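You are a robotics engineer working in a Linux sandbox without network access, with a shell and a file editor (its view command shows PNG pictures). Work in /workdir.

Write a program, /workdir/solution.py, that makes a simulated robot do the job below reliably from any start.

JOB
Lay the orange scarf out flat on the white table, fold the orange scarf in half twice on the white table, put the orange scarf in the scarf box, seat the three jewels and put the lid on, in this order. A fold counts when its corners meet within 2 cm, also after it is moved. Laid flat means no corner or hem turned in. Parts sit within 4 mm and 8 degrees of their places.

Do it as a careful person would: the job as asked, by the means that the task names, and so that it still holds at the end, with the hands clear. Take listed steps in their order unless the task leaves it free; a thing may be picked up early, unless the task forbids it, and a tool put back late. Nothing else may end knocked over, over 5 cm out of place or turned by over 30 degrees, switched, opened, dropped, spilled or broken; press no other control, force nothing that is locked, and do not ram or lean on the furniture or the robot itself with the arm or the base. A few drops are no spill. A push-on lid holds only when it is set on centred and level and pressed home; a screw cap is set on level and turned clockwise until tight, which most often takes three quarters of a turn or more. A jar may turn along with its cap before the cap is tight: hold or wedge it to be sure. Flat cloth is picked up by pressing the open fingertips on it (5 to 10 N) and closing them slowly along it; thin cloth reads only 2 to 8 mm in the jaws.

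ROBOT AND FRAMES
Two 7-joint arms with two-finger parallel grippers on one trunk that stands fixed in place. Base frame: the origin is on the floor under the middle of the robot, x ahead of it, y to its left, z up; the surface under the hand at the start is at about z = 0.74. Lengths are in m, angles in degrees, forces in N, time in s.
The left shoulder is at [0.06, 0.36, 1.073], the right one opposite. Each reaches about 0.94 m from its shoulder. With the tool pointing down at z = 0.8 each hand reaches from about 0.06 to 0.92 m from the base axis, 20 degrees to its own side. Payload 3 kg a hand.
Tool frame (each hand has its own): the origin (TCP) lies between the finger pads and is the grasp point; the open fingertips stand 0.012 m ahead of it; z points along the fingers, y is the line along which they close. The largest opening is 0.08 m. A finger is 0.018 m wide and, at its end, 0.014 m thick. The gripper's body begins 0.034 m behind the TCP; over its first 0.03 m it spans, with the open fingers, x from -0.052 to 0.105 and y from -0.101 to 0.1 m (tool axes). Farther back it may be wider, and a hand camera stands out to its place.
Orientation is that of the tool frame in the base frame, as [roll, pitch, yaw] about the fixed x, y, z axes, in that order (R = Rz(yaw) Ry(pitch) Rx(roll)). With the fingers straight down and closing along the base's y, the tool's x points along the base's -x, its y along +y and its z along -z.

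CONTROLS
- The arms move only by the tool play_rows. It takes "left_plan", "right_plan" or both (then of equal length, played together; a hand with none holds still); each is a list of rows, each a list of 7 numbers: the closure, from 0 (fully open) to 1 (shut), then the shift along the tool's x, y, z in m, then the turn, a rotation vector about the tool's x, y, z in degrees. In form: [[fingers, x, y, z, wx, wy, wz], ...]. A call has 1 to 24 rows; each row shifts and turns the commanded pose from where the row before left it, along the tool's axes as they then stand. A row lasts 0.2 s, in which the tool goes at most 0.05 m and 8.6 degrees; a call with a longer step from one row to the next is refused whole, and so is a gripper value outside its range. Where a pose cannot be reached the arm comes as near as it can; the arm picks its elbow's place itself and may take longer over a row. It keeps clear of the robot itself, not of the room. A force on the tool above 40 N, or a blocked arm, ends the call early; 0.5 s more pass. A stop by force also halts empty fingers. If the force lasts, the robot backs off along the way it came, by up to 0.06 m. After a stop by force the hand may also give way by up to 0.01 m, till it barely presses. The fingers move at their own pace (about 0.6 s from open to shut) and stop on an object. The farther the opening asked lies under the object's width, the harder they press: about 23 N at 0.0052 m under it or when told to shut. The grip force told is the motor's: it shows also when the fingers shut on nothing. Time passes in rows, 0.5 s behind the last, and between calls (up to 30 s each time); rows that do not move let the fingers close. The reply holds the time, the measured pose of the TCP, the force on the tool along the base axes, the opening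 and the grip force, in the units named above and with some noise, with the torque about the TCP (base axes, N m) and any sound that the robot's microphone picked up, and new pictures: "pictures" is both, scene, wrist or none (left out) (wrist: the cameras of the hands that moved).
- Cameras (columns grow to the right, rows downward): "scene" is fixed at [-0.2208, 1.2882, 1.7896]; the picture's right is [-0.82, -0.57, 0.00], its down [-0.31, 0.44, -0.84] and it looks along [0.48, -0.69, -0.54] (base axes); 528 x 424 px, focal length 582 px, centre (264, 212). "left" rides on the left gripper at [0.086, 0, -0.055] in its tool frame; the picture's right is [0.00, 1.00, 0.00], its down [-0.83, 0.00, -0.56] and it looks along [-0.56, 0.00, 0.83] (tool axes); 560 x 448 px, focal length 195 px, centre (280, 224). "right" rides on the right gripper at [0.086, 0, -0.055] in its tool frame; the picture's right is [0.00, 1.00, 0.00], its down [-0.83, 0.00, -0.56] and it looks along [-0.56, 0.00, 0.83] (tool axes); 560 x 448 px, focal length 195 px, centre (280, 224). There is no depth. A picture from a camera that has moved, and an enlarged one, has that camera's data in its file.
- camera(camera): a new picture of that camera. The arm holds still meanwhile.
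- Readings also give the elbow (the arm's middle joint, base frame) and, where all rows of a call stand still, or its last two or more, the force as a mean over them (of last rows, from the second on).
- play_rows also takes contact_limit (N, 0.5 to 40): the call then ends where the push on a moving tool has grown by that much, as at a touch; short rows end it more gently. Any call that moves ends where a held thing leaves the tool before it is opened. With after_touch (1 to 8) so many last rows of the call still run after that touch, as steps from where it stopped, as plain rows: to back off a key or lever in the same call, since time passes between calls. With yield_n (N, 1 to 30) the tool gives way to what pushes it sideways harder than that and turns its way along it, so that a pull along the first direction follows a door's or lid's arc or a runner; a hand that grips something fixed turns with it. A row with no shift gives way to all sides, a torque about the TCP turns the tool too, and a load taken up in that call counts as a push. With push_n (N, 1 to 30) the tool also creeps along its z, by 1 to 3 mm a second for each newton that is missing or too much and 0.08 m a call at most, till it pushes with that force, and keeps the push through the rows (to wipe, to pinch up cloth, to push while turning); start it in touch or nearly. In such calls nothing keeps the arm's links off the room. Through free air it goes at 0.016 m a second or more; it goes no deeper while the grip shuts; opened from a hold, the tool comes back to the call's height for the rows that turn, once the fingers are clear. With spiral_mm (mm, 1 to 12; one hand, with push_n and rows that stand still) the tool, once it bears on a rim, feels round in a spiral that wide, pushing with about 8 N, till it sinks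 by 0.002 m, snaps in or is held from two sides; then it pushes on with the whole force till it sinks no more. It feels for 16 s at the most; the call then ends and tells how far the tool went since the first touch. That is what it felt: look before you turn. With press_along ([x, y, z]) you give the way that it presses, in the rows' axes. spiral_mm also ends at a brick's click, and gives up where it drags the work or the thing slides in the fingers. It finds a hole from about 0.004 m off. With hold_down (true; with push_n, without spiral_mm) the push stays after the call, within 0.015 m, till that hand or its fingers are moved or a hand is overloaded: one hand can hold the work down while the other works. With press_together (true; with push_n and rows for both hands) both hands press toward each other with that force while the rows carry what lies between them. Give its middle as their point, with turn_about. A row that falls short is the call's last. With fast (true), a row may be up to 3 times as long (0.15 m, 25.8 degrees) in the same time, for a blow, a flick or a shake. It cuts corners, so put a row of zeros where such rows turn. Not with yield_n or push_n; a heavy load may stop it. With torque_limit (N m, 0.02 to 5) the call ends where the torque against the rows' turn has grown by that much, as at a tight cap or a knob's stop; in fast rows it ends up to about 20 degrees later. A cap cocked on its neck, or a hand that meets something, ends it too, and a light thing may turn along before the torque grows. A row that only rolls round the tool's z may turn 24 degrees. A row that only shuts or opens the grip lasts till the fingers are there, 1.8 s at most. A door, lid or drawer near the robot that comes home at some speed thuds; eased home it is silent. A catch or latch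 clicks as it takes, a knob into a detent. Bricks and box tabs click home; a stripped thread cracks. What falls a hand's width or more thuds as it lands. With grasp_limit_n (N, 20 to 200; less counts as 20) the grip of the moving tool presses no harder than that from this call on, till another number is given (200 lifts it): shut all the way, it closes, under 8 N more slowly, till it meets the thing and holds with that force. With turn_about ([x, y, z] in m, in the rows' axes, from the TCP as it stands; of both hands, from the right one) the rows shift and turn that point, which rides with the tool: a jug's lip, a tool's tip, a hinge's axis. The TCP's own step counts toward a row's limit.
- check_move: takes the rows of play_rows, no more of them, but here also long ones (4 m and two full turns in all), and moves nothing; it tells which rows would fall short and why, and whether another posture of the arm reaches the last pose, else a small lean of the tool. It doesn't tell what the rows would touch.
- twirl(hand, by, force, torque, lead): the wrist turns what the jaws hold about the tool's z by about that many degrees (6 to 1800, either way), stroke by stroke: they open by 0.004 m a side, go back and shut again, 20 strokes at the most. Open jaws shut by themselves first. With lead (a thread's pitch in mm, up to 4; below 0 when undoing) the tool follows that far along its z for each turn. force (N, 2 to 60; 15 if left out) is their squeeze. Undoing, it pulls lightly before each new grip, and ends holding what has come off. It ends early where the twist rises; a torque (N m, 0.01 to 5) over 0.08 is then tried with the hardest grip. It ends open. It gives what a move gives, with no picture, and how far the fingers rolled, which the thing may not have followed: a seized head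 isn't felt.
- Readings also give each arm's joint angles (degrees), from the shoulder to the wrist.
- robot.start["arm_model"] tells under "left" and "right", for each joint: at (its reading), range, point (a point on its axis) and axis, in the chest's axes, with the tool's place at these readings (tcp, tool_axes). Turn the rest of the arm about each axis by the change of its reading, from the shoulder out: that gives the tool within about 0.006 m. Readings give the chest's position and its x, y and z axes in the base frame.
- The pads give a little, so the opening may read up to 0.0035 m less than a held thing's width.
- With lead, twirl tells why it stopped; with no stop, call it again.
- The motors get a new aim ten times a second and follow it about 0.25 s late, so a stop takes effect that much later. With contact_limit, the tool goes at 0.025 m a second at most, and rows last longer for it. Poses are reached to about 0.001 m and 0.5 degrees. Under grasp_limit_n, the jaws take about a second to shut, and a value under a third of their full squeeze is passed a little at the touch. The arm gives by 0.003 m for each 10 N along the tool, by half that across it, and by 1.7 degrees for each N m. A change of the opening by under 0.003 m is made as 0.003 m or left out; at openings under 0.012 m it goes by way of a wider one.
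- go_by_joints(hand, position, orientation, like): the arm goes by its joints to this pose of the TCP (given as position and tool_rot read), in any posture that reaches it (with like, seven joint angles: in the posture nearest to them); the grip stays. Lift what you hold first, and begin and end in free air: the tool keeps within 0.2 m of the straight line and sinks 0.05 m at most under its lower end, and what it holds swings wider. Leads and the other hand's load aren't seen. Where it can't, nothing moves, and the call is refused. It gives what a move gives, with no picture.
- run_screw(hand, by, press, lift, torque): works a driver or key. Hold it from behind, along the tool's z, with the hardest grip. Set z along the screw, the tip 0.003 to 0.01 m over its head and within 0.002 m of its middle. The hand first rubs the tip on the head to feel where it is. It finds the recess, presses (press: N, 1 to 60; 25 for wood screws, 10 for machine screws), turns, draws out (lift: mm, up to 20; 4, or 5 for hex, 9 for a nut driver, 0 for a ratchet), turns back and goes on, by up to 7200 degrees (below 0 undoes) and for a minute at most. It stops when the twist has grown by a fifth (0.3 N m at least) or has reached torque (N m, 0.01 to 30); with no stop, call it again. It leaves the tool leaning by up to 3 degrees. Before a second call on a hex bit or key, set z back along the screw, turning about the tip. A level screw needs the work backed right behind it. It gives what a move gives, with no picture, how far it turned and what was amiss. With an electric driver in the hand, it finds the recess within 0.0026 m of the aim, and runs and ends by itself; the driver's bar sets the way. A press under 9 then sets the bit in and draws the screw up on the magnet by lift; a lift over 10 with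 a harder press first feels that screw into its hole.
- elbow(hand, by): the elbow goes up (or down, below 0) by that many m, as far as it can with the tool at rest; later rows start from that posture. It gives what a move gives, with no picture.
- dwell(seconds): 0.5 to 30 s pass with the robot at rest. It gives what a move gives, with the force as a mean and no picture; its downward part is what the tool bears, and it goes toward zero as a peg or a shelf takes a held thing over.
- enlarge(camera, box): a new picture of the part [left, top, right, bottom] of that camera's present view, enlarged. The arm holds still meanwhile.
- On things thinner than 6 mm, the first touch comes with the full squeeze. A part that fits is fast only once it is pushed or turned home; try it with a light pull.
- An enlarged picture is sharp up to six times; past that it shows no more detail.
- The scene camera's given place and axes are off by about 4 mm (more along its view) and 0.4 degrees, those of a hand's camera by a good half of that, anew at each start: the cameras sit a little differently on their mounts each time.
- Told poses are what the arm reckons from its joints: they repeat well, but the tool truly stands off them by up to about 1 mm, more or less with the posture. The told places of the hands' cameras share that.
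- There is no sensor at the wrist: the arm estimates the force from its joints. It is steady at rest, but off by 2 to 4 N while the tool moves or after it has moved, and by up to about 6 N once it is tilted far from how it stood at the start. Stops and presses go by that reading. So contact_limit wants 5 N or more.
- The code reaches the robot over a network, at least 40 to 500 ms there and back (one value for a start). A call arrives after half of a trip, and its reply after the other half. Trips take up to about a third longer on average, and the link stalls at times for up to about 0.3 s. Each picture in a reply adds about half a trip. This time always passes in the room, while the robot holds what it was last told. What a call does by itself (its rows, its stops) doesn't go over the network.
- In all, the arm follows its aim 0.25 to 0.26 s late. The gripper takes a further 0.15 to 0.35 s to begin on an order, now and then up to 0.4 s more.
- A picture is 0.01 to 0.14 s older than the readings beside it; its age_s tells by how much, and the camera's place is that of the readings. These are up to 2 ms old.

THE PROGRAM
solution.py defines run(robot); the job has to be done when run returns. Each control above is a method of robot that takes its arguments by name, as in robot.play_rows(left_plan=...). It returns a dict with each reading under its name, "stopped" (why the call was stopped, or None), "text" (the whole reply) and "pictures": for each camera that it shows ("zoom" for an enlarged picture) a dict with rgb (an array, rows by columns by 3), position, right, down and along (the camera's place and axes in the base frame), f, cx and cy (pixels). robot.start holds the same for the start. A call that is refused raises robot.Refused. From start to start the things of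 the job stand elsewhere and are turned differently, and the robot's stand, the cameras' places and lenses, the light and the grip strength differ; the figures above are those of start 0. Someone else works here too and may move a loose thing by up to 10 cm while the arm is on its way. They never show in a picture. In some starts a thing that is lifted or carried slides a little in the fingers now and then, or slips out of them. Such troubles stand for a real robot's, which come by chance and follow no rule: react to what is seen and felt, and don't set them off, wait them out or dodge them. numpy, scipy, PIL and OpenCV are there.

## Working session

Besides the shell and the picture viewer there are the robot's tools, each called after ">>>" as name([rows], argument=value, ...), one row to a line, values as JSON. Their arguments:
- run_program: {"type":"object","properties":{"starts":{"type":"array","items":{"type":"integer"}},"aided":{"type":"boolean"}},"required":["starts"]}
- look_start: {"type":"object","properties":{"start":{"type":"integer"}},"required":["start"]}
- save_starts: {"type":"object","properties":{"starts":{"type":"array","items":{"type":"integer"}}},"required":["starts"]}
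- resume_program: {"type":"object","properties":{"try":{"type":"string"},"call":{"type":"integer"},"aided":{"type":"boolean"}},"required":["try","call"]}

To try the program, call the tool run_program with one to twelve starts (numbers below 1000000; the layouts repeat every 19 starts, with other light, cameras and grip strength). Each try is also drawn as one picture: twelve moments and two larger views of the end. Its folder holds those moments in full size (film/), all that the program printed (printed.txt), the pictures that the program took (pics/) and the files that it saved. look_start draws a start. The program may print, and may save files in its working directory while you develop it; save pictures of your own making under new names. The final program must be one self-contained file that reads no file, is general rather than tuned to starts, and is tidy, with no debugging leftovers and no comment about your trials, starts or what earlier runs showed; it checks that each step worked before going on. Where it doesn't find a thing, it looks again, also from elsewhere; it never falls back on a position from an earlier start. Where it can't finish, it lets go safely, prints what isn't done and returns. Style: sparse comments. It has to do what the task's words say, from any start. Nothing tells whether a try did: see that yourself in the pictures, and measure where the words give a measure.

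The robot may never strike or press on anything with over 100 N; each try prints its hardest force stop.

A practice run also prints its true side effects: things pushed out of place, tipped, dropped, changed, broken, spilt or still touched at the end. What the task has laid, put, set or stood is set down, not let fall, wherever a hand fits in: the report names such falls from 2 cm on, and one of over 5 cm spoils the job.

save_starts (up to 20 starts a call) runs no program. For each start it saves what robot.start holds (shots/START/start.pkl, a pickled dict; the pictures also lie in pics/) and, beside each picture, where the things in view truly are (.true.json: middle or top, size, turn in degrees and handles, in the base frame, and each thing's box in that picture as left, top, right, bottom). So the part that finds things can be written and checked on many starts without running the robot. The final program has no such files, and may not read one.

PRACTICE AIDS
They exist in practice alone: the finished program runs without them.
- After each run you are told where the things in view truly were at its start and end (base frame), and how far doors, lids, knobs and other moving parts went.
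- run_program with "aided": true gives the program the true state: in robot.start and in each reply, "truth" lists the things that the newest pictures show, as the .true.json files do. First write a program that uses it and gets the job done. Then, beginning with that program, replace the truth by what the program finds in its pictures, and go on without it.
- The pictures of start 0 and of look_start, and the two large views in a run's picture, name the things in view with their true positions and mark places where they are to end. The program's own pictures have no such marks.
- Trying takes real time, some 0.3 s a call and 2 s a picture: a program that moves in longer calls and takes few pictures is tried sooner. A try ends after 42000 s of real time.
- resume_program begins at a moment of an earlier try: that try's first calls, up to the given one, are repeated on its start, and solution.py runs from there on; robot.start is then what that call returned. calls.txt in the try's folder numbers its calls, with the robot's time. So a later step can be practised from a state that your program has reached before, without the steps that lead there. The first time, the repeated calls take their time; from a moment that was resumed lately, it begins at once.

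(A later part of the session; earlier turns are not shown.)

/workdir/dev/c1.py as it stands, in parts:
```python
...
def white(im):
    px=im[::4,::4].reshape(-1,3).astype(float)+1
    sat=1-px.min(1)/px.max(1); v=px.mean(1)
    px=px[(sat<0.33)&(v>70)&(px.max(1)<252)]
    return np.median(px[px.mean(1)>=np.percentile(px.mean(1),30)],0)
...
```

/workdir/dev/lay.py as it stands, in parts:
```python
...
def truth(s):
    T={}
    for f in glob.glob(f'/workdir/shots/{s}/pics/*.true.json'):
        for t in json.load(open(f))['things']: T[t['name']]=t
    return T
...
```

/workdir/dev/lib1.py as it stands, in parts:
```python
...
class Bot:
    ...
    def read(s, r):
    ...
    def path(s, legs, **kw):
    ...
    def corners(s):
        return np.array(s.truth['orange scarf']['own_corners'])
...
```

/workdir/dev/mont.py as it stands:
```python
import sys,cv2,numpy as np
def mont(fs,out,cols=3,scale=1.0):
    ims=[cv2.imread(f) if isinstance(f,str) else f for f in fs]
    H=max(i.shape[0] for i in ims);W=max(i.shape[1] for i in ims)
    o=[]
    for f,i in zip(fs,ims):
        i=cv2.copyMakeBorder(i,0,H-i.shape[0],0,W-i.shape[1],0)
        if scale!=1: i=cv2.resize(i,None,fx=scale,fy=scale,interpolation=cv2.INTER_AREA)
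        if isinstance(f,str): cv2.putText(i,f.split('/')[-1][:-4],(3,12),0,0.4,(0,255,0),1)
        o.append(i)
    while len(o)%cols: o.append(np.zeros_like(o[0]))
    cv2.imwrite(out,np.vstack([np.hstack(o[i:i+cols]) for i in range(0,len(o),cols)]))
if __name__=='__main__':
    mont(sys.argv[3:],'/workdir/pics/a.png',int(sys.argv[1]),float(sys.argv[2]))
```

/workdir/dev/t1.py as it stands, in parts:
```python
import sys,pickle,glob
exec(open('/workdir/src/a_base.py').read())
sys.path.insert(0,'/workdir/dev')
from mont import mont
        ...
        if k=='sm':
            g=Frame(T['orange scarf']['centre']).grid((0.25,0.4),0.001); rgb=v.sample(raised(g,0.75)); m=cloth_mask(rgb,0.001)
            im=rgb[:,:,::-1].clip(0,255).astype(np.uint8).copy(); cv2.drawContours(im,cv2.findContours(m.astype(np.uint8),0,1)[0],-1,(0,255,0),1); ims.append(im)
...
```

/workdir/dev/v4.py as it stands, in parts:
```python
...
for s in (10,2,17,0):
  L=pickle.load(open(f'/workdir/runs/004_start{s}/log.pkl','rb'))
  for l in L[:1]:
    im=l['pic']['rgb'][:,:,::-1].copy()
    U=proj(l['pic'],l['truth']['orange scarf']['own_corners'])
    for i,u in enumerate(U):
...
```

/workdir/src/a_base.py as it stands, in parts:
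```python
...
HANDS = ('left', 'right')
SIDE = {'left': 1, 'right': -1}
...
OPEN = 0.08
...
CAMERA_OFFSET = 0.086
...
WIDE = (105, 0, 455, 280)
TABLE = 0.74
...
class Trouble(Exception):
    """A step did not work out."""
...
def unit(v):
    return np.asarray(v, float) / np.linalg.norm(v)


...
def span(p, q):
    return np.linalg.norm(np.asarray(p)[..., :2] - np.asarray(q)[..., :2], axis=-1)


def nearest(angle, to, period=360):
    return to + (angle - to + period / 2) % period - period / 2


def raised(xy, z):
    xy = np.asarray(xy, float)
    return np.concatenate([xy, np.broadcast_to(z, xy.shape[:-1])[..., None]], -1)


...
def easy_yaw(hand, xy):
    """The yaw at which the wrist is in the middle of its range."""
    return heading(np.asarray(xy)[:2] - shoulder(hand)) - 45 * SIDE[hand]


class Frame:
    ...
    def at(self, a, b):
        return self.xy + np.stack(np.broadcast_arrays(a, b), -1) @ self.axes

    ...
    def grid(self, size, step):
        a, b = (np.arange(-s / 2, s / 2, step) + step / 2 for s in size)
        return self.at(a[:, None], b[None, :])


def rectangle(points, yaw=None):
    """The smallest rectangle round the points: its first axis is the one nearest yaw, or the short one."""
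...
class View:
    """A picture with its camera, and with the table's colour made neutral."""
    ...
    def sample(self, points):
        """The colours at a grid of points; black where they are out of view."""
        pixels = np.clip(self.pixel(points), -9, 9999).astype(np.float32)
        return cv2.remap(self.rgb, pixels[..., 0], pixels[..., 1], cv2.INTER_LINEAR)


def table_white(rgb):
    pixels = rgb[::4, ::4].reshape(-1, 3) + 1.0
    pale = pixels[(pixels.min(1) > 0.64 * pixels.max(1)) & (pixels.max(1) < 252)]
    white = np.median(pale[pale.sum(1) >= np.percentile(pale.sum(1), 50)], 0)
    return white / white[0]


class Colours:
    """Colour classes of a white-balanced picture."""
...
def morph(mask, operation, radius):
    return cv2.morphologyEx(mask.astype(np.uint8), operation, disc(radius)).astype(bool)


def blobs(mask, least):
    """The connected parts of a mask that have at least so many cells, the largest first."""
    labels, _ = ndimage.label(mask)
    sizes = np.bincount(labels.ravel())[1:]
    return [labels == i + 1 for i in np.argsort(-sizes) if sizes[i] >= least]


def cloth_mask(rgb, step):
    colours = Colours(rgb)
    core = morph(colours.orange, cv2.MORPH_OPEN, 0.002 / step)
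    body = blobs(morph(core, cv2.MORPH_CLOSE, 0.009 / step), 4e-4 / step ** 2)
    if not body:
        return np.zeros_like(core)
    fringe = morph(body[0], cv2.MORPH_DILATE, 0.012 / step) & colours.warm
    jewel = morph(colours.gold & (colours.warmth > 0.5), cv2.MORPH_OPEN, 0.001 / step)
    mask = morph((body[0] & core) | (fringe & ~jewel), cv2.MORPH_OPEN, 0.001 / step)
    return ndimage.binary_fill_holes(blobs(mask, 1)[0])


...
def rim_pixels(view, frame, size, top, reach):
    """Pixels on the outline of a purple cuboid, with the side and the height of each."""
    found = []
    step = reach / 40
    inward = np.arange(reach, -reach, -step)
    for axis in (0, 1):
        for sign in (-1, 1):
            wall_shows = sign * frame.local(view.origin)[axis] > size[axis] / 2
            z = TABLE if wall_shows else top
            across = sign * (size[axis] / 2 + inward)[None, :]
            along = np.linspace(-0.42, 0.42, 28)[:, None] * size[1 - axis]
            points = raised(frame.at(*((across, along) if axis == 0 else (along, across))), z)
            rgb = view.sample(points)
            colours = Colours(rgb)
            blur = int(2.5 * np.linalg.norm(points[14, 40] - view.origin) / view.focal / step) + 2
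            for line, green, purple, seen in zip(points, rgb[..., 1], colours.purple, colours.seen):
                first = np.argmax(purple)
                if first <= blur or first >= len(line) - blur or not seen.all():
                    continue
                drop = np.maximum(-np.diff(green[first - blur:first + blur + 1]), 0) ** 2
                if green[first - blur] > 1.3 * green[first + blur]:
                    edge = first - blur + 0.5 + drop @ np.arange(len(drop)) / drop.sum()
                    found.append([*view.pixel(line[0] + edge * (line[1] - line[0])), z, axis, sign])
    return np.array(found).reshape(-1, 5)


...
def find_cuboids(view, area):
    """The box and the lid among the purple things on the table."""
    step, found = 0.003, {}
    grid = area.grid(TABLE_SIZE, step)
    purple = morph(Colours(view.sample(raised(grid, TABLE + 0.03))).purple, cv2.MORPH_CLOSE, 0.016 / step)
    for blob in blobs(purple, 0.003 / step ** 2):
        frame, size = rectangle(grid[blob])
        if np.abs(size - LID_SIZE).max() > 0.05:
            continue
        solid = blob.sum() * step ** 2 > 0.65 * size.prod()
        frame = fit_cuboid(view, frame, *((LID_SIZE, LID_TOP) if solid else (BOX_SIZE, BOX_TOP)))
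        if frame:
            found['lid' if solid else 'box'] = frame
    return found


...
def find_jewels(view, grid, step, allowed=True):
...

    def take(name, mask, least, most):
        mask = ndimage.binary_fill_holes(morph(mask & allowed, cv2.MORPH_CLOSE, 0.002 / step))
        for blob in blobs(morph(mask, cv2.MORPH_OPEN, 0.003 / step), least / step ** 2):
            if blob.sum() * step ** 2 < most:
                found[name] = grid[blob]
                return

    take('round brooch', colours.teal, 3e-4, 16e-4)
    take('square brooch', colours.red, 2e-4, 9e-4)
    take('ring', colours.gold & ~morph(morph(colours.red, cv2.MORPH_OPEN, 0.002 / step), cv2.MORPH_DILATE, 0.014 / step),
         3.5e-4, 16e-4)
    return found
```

View /workdir/pics/a.png

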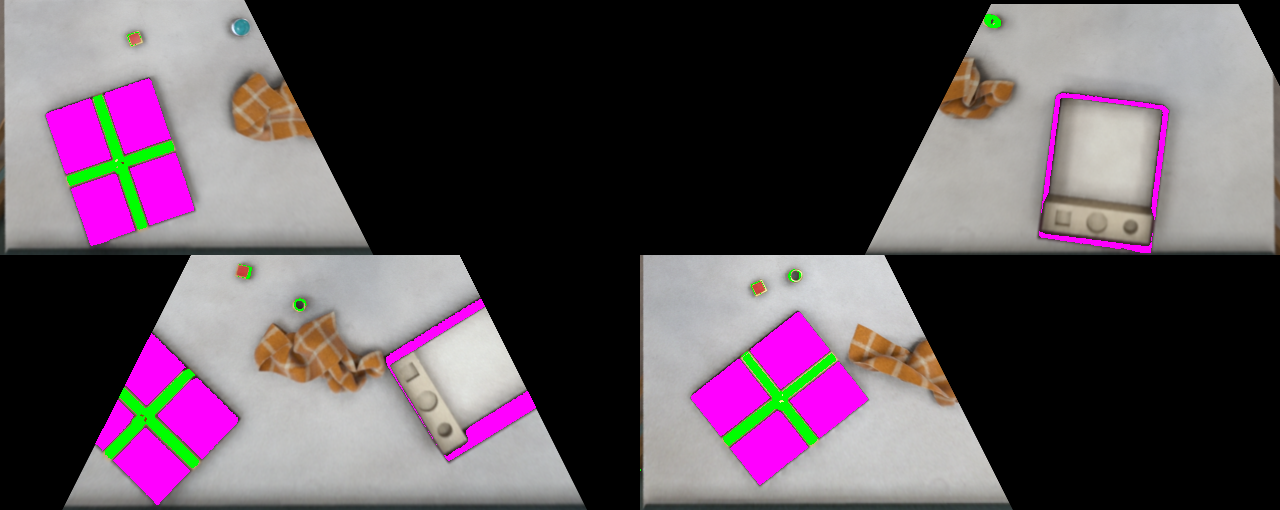

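```bash
cd /workdir; python3 - <<'E'
s=open('src/a_base.py').read()
s=s.replace("""                if first <= blur or first >= len(line) - blur or not seen.all():""","""                if not blur < first < len(line) - blur or not seen[first - blur:first + blur + 1].all():""")
s=s.replace("""    purple = morph(Colours(view.sample(raised(grid, TABLE + 0.03))).purple, cv2.MORPH_CLOSE, 0.016 / step)
    for blob in blobs(purple, 0.003 / step ** 2):
        frame, size = rectangle(grid[blob])
""","""    purple = Colours(view.sample(raised(grid, TABLE + 0.03))).purple
    purple = sum(blobs(purple, 12), np.zeros_like(purple))
    for group in blobs(morph(purple, cv2.MORPH_DILATE, 0.03 / step), 0.02 / step ** 2):
        blob = group & purple
        frame, size = rectangle(grid[blob])
""")
s=s.replace("> 0.65 * size.prod()","> 0.55 * size.prod()")
i=s.index("    def take(name")
s=s[:i]+'''    def take(name, mask, least, most):
        mask = mask & allowed
        for group in blobs(morph(mask, cv2.MORPH_DILATE, 0.004 / step), least / step ** 2):
            blob = convex(group & mask)
            if least < blob.sum() * step ** 2 < most and (group & mask).sum() > 0.2 * blob.sum():
                found[name] = grid[blob]
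                return

    red = morph(colours.red, cv2.MORPH_OPEN, 0.002 / step)
    cloth = morph(colours.orange, cv2.MORPH_OPEN, 0.004 / step)
    take('round brooch', morph(colours.teal, cv2.MORPH_OPEN, 0.002 / step), 3e-4, 16e-4)
    take('square brooch', red, 2e-4, 9e-4)
    take('ring', colours.gold & ~morph(red, cv2.MORPH_DILATE, 0.016 / step) & ~morph(cloth, cv2.MORPH_CLOSE, 0.008 / step),
         3.5e-4, 16e-4)
    return found
'''
s=s.replace('''def cloth_mask(''','''def convex(mask):
    hull = cv2.convexHull(cv2.findNonZero(mask.astype(np.uint8)))
    return cv2.fillConvexPoly(np.zeros(mask.shape, np.uint8), hull, 1).astype(bool)


def cloth_mask(''')
open('src/a_base.py','w').write(s)
E
python3 dev/t1.py | tr -d "'"
cat >> src/a_base.py <<'E'


def hanging_outline(view, hold):
    """How far the hanging scarf spreads to the picture's two sides, at each depth under the hold."""
    step = 0.0015
    ahead = unit(hold[:2] - view.origin[:2])
    left = np.array([-ahead[1], ahead[0]])
    depths, offsets = np.arange(0.13, 0.53, step), np.arange(-0.16, 0.16, step)
    points = raised(hold[:2] + offsets[None, :, None] * left + 0 * depths[:, None, None], hold[2] - depths[:, None])
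    colours = Colours(view.sample(points))
    mask = morph(morph(colours.orange, cv2.MORPH_OPEN, 1), cv2.MORPH_CLOSE, 0.008 / step)
    upper = (depths[:, None] < 0.2) & (np.abs(offsets) < 0.05)
    parts = [blob for blob in blobs(mask, 1000) if (blob & upper).any()]
    if not parts:
        raise Trouble('the hanging scarf was not seen')
    mask = parts[0]
    spread = {sign: np.where(mask, sign * offsets, -1).max(1) for sign in (1, -1)}
    row = np.flatnonzero(mask.any(1))[-1]
    return depths, spread, points[row][mask[row]].mean(0)


def shoulders(depths, spread):
    """Steps in the outline of the hanging scarf, as (side, depth, distance from the axis, size of the step)."""
    found = []
    for sign, width in spread.items():
        below = np.array([width[i + 6:i + 20].max(initial=-1) for i in range(len(width))])
        size = np.where((depths > 0.22) & (depths < 0.36) & (below > -1), width - below, 0)
        for i in np.flatnonzero((size > 0.006) & (size == ndimage.maximum_filter1d(size, 21))):
            top = i - np.argmax(width[i::-1][:6])
            found.append((sign, depths[top], width[top], size[i]))
    return found
E
cat > dev/t3.py <<'E'
import sys,pickle,glob
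exec(open('/workdir/src/a_base.py').read())
sys.path.insert(0,'/workdir/dev')
from mont import mont
ims=[]
for s in (10,2,17,0):
  L=pickle.load(open(f'/workdir/runs/004_start{s}/log.pkl','rb'))
  W=table_white(L[1]['pic']['rgb'][:100])
  for l in L[1:9]:
    v=View(l['pic'],W,np.zeros(6)); hold=l['p']['left']
    d,sp,low=hanging_outline(v,hold)
    ahead = unit(hold[:2] - v.origin[:2]); left = np.array([-ahead[1], ahead[0]])
    off=np.arange(-0.12,0.12,0.0015)
    pts=raised(hold[:2] + off[None, :, None] * left + 0 * d[:, None, None], hold[2] - d[:, None])
    im=v.sample(pts)[:,:,::-1].clip(0,255).astype(np.uint8).copy()
    for sg in(1,-1):
        for i,w in enumerate(sp[sg]):
            if abs(w)<0.119: im[i,int((sg*w+0.12)/0.0015)]=(0,255,0)
    for sg,dd,r,sz in shoulders(d,sp):
        u=(int((sg*r+0.12)/0.0015),int((dd-0.13)/0.0015)); cv2.circle(im,u,3,(255,0,255),-1); cv2.putText(im,str(int(sz*1000)),(u[0]-8,u[1]-8),0,0.45,(255,255,255),1)
    for c in l['truth']['orange scarf']['own_corners']:
        cv2.circle(im,(int(((c[:2]-hold[:2])@left+0.12)/0.0015),int((hold[2]-c[2]-0.13)/0.0015)),6,(255,255,0),1)
    ims.append(im)
mont(ims,'/workdir/pics/a.png',8,1.0)
E
python3 dev/t3.py
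```

```text
_start0 -0.007 (sl, box, [0, 2], -0.3) (sm, rou, 1, 8.6) (sm, rin, 2, 5.3) (sr, lid, [1, 3], -0.2) (sr, rou, 0, 8.5) (sr, squ, 1, 3.3)
_start1 -0.009 (sl, box, [3, 2], 0.6) (sl, rin, 4, 8.1) (sm, lid, [5, 1], 0.3) (sm, box, [1, 4], 1.2) (sm, squ, 2, 3.8) (sm, rin, 2, 6.9) (sr, lid, [2, 1], 0.4) (sr, rou, 1, 8.6)
start12 -0.011 (sl, box, [-4, -1], -0.3) (sm, box, [-1, 0], -0.3) (sm, rou, 2, 8.5) (sm, squ, 3, 4.5) (sm, rin, 2, 5.9) (sr, lid, [1, -1], 0.2) (sr, rou, 2, 9.1) (sr, squ, 2, 3.9)
start13 -0.009 (sl, box, [0, -1], -0.0) (sm, lid, [1, -3], 0.1) (sm, rou, 0, 8.9) (sm, rin, 0, 7.5) (sr, lid, [1, 0], 0.3) (sr, squ, 1, 3.7) (sr, rin, 3, 5.4)
start16 -0.007 (sl, box, [2, -2], -0.4) (sm, lid, [4, -5], -0.5) (sm, squ, 2, 3.8) (sm, rin, 1, 5.6) (sr, lid, [-1, 1], -0.3) (sr, rou, 2, 8.8) (sr, squ, 4, 4.3) (sr, rin, 8, 3.7)
start18 -0.007 (sl, box, [1, -2], -0.5) (sm, box, [3, -3], -0.2) (sm, rou, 2, 8.8) (sm, squ, 2, 4.4) (sm, rin, 3, 6.5) (sr, lid, [0, 1], -0.8) (sr, rou, 4, 9.0) (sr, squ, 4, 4.1)
_start3 -0.011 (sl, box, [3, 0], -0.4) (sm, rou, 2, 8.7) (sm, squ, 1, 3.7) (sm, rin, 2, 6.4) (sr, lid, [0, -1], 0.1) (sr, rou, 1, 8.9) (sr, squ, 0, 3.8) (sr, rin, 1, 9.1)
_start4 -0.007 (sl, box, [1, -1], -0.2) (sm, squ, 3, 3.8) (sr, lid, [-2, 1], 0.1) (sr, rou, 3, 8.8) (sr, squ, 3, 3.8)
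_start5 -0.009 (sl, box, [-3, -2], 0.4) (sm, squ, 6, 4.1) (sm, rin, 4, 6.7) (sr, lid, [5, 0], -0.0) (sr, rou, 5, 8.3) (sr, squ, 4, 3.6) (sr, rin, 5, 8.6)
_start6 -0.011 (sl, box, [3, 2], 0.1) (sm, rou, 4, 8.6) (sm, squ, 3, 3.3) (sm, rin, 3, 6.6) (sr, lid, [-2, -2], 0.3) (sr, rou, 2, 8.3) (sr, squ, 1, 3.6)
_start7 -0.007 (sl, box, [2, 0], 0.3) (sl, rin, 1, 11.2) (sm, lid, [4, -1], -0.5) (sm, rou, 1, 8.7) (sm, rin, 1, 8.2) (sr, lid, [4, 4], -0.2) (sr, rou, 3, 8.7) (sr, squ, 3, 3.5) (sr, rin, 1, 10.7)
_start9 -0.007 (sl, box, [-2, 2], 0.1) (sl, rin, 4, 8.0) (sm, lid, [-2, 1], -0.3) (sm, squ, 1, 3.8) (sm, rin, 2, 6.8) (sr, lid, [0, 5], -0.1) (sr, rou, 4, 8.4)
```

View /workdir/pics/a.png

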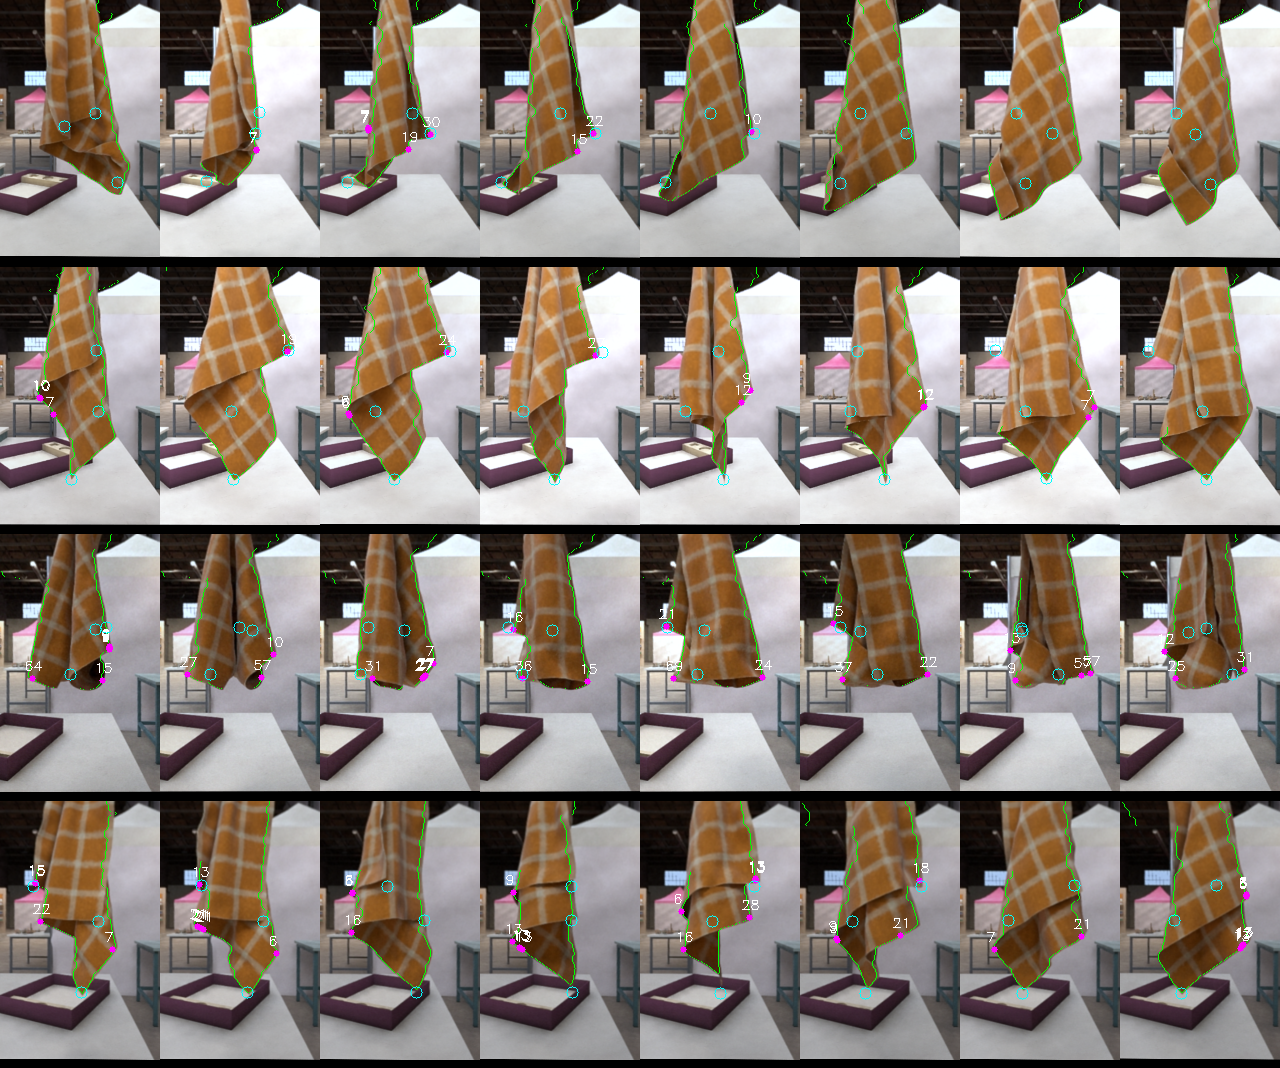

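```bash
cd /workdir; python3 - <<'E'
s=open('src/a_base.py').read()
s=s.replace("""    colours = Colours(view.sample(points))
    mask = morph(morph(colours.orange, cv2.MORPH_OPEN, 1), cv2.MORPH_CLOSE, 0.008 / step)
    upper = (depths[:, None] < 0.2) & (np.abs(offsets) < 0.05)
    parts = [blob for blob in blobs(mask, 1000) if (blob & upper).any()]
    if not parts:
        raise Trouble('the hanging scarf was not seen')
    mask = parts[0]
""","""    rgb = view.sample(points)
    colours = Colours(rgb)
    upper = (depths[:, None] < 0.22) & (np.abs(offsets) < 0.04) & colours.orange
    if upper.sum() < 200:
        raise Trouble('the hanging scarf was not seen')
    bright = rgb[..., 0] > 0.42 * np.percentile(rgb[upper][:, 0], 75)
    mask = morph(morph(colours.orange & bright, cv2.MORPH_OPEN, 1), cv2.MORPH_CLOSE, 0.008 / step)
    mask = max(blobs(mask, 1), key=lambda blob: (blob & upper).sum())
    mask |= morph(mask, cv2.MORPH_DILATE, 0.003 / step) & bright & colours.warm & (colours.warmth > 0.25)
""")
s=s.replace("""        for i in np.flatnonzero((size > 0.006) & (size == ndimage.maximum_filter1d(size, 21))):
""","""        size = size + 1e-7 * np.arange(len(size))
        for i in np.flatnonzero((size > 0.006) & (size == ndimage.maximum_filter1d(size, 21))):
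""")
s+='''

def sharpness(points, tip, radius):
    """The share of a disc round the tip that the cloth covers: a quarter at a flat corner."""
    return (span(points, tip) < radius).sum() * 1e-6 / (np.pi * radius ** 2)


class Sheet:
    """The scarf from above: its points a millimetre apart, the rectangle round them and their corners."""

    def __init__(self, points):
        self.points = points
        self.frame, self.size = rectangle(points, 0)
        self.area = len(points) * 1e-6
        local = self.frame.local(points)
        self.corner, self.missing = {}, {}
        for key in ((-1, 1), (-1, -1), (1, 1), (1, -1)):
            self.corner[key] = points[np.argmax(local @ key)]
            self.missing[key] = span(self.corner[key], self.frame.at(*(key * self.size / 2)))

    def square_at(self, key):
        return all(0.2 < sharpness(self.points, self.corner[key], radius) < 0.32 for radius in (0.04, 0.08))

    def matches(self, size, slack, corner_slack):
        return (np.abs(self.size - size).max() < slack and max(self.missing.values()) < corner_slack
                and self.area > 0.9 * self.size.prod())
'''
open('src/a_base.py','w').write(s)
E
cat > src/b_rig.py <<'E'


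# ---------------------------------------------------------------- arms

def tool_axes(pose):
    return Rotation.from_euler('ZXY', [pose[3], pose[5], 180 - pose[4]], degrees=True).as_matrix()


class Rig:
    """Moves the hands and takes pictures.

    A pose is x, y, z, yaw, lean, roll and the gap of the jaws. With the three angles at zero the
    fingers point down and the camera is on the robot's side; lean tips the hand over its camera.
    """

    KEYS = ('x', 'y', 'z', 'yaw', 'lean', 'roll', 'gap')

    def __init__(self, robot):
        self.robot = robot
        self.pose, self.axes, self.width, self.white = {}, {}, {}, {}
        self.mount = {hand: np.zeros(6) for hand in HANDS}
        self.read(robot.start)
        if not self.pose: self.read(robot.dwell(seconds=0.5))  #D
        self.gap = dict(self.width)
        self.gap = {h: 0 if w < 0.01 else w for h, w in self.width.items()}  #D

    def read(self, reply):
        D.reply(reply)  #D
        for hand in HANDS:
            if hand + '_position' not in reply: continue  #D
            position = np.array(reply[hand + '_position'], float)
            turn = Rotation.from_euler('xyz', reply[hand + '_tool_rot'], degrees=True)
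            yaw, roll, pitch = turn.as_euler('ZXY', degrees=True)
            before = self.pose[hand][3] if hand in self.pose else easy_yaw(hand, position)
            self.pose[hand] = np.array([*position, nearest(yaw, before), 180 - pitch % 360, roll])
            self.axes[hand] = turn.as_matrix()
            self.width[hand] = reply[hand + '_grip_width']
        return reply

    def plan(self, legs):
        hands = [hand for hand in HANDS if any(hand in leg for leg in legs)]
        now = {hand: np.append(self.pose[hand], self.gap[hand]) for hand in hands}
        axes = dict(self.axes)
        rows, poses = {hand: [] for hand in hands}, {hand: [] for hand in hands}
        for leg in legs:
            change, count = {}, leg.get('rows', 1)
            for hand in hands:
                goal = now[hand].copy()
                for key, value in leg.get(hand, {}).items():
                    goal[slice(2) if key == 'xy' else self.KEYS.index(key)] = value
                change[hand] = move = goal - now[hand]
                count = max(count, np.linalg.norm(move[:3]) / leg.get('step', 0.048),
                            np.hypot(abs(move[3]) + abs(move[5]), move[4]) / 8.3)
            count = int(np.ceil(count - 1e-6))
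            for hand in hands:
                for _ in range(count):
                    now[hand] = now[hand] + change[hand] / count
                    turned = tool_axes(now[hand])
                    shift = axes[hand].T @ change[hand][:3] / count
                    turn = Rotation.from_matrix(axes[hand].T @ turned).as_rotvec(degrees=True)
                    rows[hand].append([float(v) for v in (np.clip(1 - now[hand][6] / OPEN, 0, 1), *shift, *turn)])
                    poses[hand].append(now[hand])
                    axes[hand] = turned
        return rows, poses

    def play(self, *legs, **options):
        """Plays legs of the form {hand: {key: value}, 'step': m a row, 'rows': at least so many}.

        With options a stop is an outcome and is returned; without, a stop or a missed pose is a Trouble.
        """
        rows, poses = self.plan(legs)
        total = len(next(iter(rows.values())))
        for first in range(0, total, 24):
            last = min(first + 24, total) - 1
            reply = self.read(self.robot.play_rows(**{f'{hand}_plan': rows[hand][first:last + 1] for hand in rows}, **options))
            for hand in rows:
                self.gap[hand] = max(poses[hand][last][6], 0.0)
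            if reply['stopped'] and options:
                return reply['stopped']
            if reply['stopped']:
                raise Trouble(reply['stopped'])
            for hand in rows:
                error = np.abs(self.pose[hand] - poses[hand][last][:6])
                if 'push_n' not in options and (error[:3].max() > 0.012 or error[3:].max() > 5):
                    raise Trouble(f'the {hand} hand did not reach its pose')
        return None

    def go(self, hand, **target):
        self.play({hand: target})

    def travel(self, hand, xy, z, yaw, cruise=0.88, **more):
        """Takes a hand over the things on the table to a pose."""
        legs = [{hand: dict(z=cruise)}] if self.pose[hand][2] < cruise - 0.005 else []
        legs.append({hand: {'xy': xy, 'z': max(z, cruise), 'yaw': yaw, 'lean': 0, 'roll': 0, **more}})
        self.play(*legs, *([{hand: dict(z=z)}] if z < cruise else []))

    def park(self, *hands):
        goal = {hand: dict(xy=(0.36, 0.6 * SIDE[hand]), z=1.05, yaw=0, lean=0, roll=0, gap=OPEN) for hand in hands
                if span(self.pose[hand], (0.36, 0.6 * SIDE[hand])) > 0.02}
        low = {hand: dict(z=0.9) for hand in goal if self.pose[hand][2] < 0.87}
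        if goal:
            self.play(*([low] if low else []), goal)

    def look(self, hand, box=WIDE, around=None, radius=0.0):
        """An enlarged picture of a part of the hand camera's view, or of a ball round a point."""
        if around is not None:
            local = self.axes[hand].T @ (around - self.pose[hand][:3]) - (CAMERA_OFFSET, 0, -0.055)
            right, down, along = local[1], local @ (-0.83, 0, -0.56), local @ (-0.56, 0, 0.83)
            half = np.clip(230 * radius / along, 40, 224) * np.array([1.25, 1.0])
            middle = np.clip(np.array([280, 224]) + 195 * np.array([right, down]) / along, half, (560, 448) - half)
            box = (*(middle - half), *(middle + half))
        picture = self.robot.enlarge(camera=hand, box=[int(v) for v in box])
        D.picture(picture, hand, self)  #D
        picture = picture['pictures']['zoom']
        if hand not in self.white:
            self.white[hand] = table_white(picture['rgb'])
        return View(picture, self.white[hand], self.mount[hand])
E
cat > src/dev.py <<'E'


import os, pickle, sys  #D
class Dev:  #D
    def __init__(s):  #D
        s.truth, s.t, s.pics, s.text = {}, 0, [], ''  #D
        try: s.start = int(os.getcwd().split('start')[-1])  #D
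        except ValueError: s.start = 0  #D
        s.var = s.start // 19  #D
    def log(s, *a):  #D
        f = lambda v: np.round(v, 4).tolist() if isinstance(v, (np.ndarray, float, np.floating)) else v  #D
        print(f'{s.t:6.1f}', *map(f, a), file=open('log.txt', 'a'))  #D
    def reply(s, r):  #D
        s.t = r.get('clock', s.t); s.last = r  #D
        if r.get('truth'): s.truth = {**s.truth, **{t['name']: t for t in r['truth']}}  #D
        ex = [x[:170] for x in r.get('text', '').split('\n') if not x.startswith(('left_', 'right_', 'chest', 'clock'))]  #D
        if ex and s.t and 'zoom' not in r.get('pictures', {}): s.log('   TEXT', ex)  #D
    def picture(s, r, hand, rig):  #D
        s.reply(r)  #D
        s.pics.append(dict(pic=r['pictures']['zoom'], tag=sys._getframe(2).f_code.co_name, hand=hand, t=s.t, truth=s.truth, pose=dict(rig.pose), mount=rig.mount[hand], white=rig.white.get(hand)))  #D
        pickle.dump(s.pics[-1], open('log.pkl', 'ab'))  #D
    def cloth(s, tag, *a):  #D
        t = s.truth.get('orange scarf', {})  #D
        s.log(tag, *a, str(t.get('own_corners')).replace(' ', '').replace('0.', '.'), t.get('lies_open'))  #D
    def true(s, name):  #D
        t = s.truth.get({'ring': 'scarf ring', 'box': 'scarf box', 'lid': 'scarf box lid'}.get(name, name), {})  #D
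        return t.get('centre'), t.get('yaw'), t.get('tilt')  #D
D = Dev()  #D
E
python3 dev/t3.py
```

```text
(no output)
```

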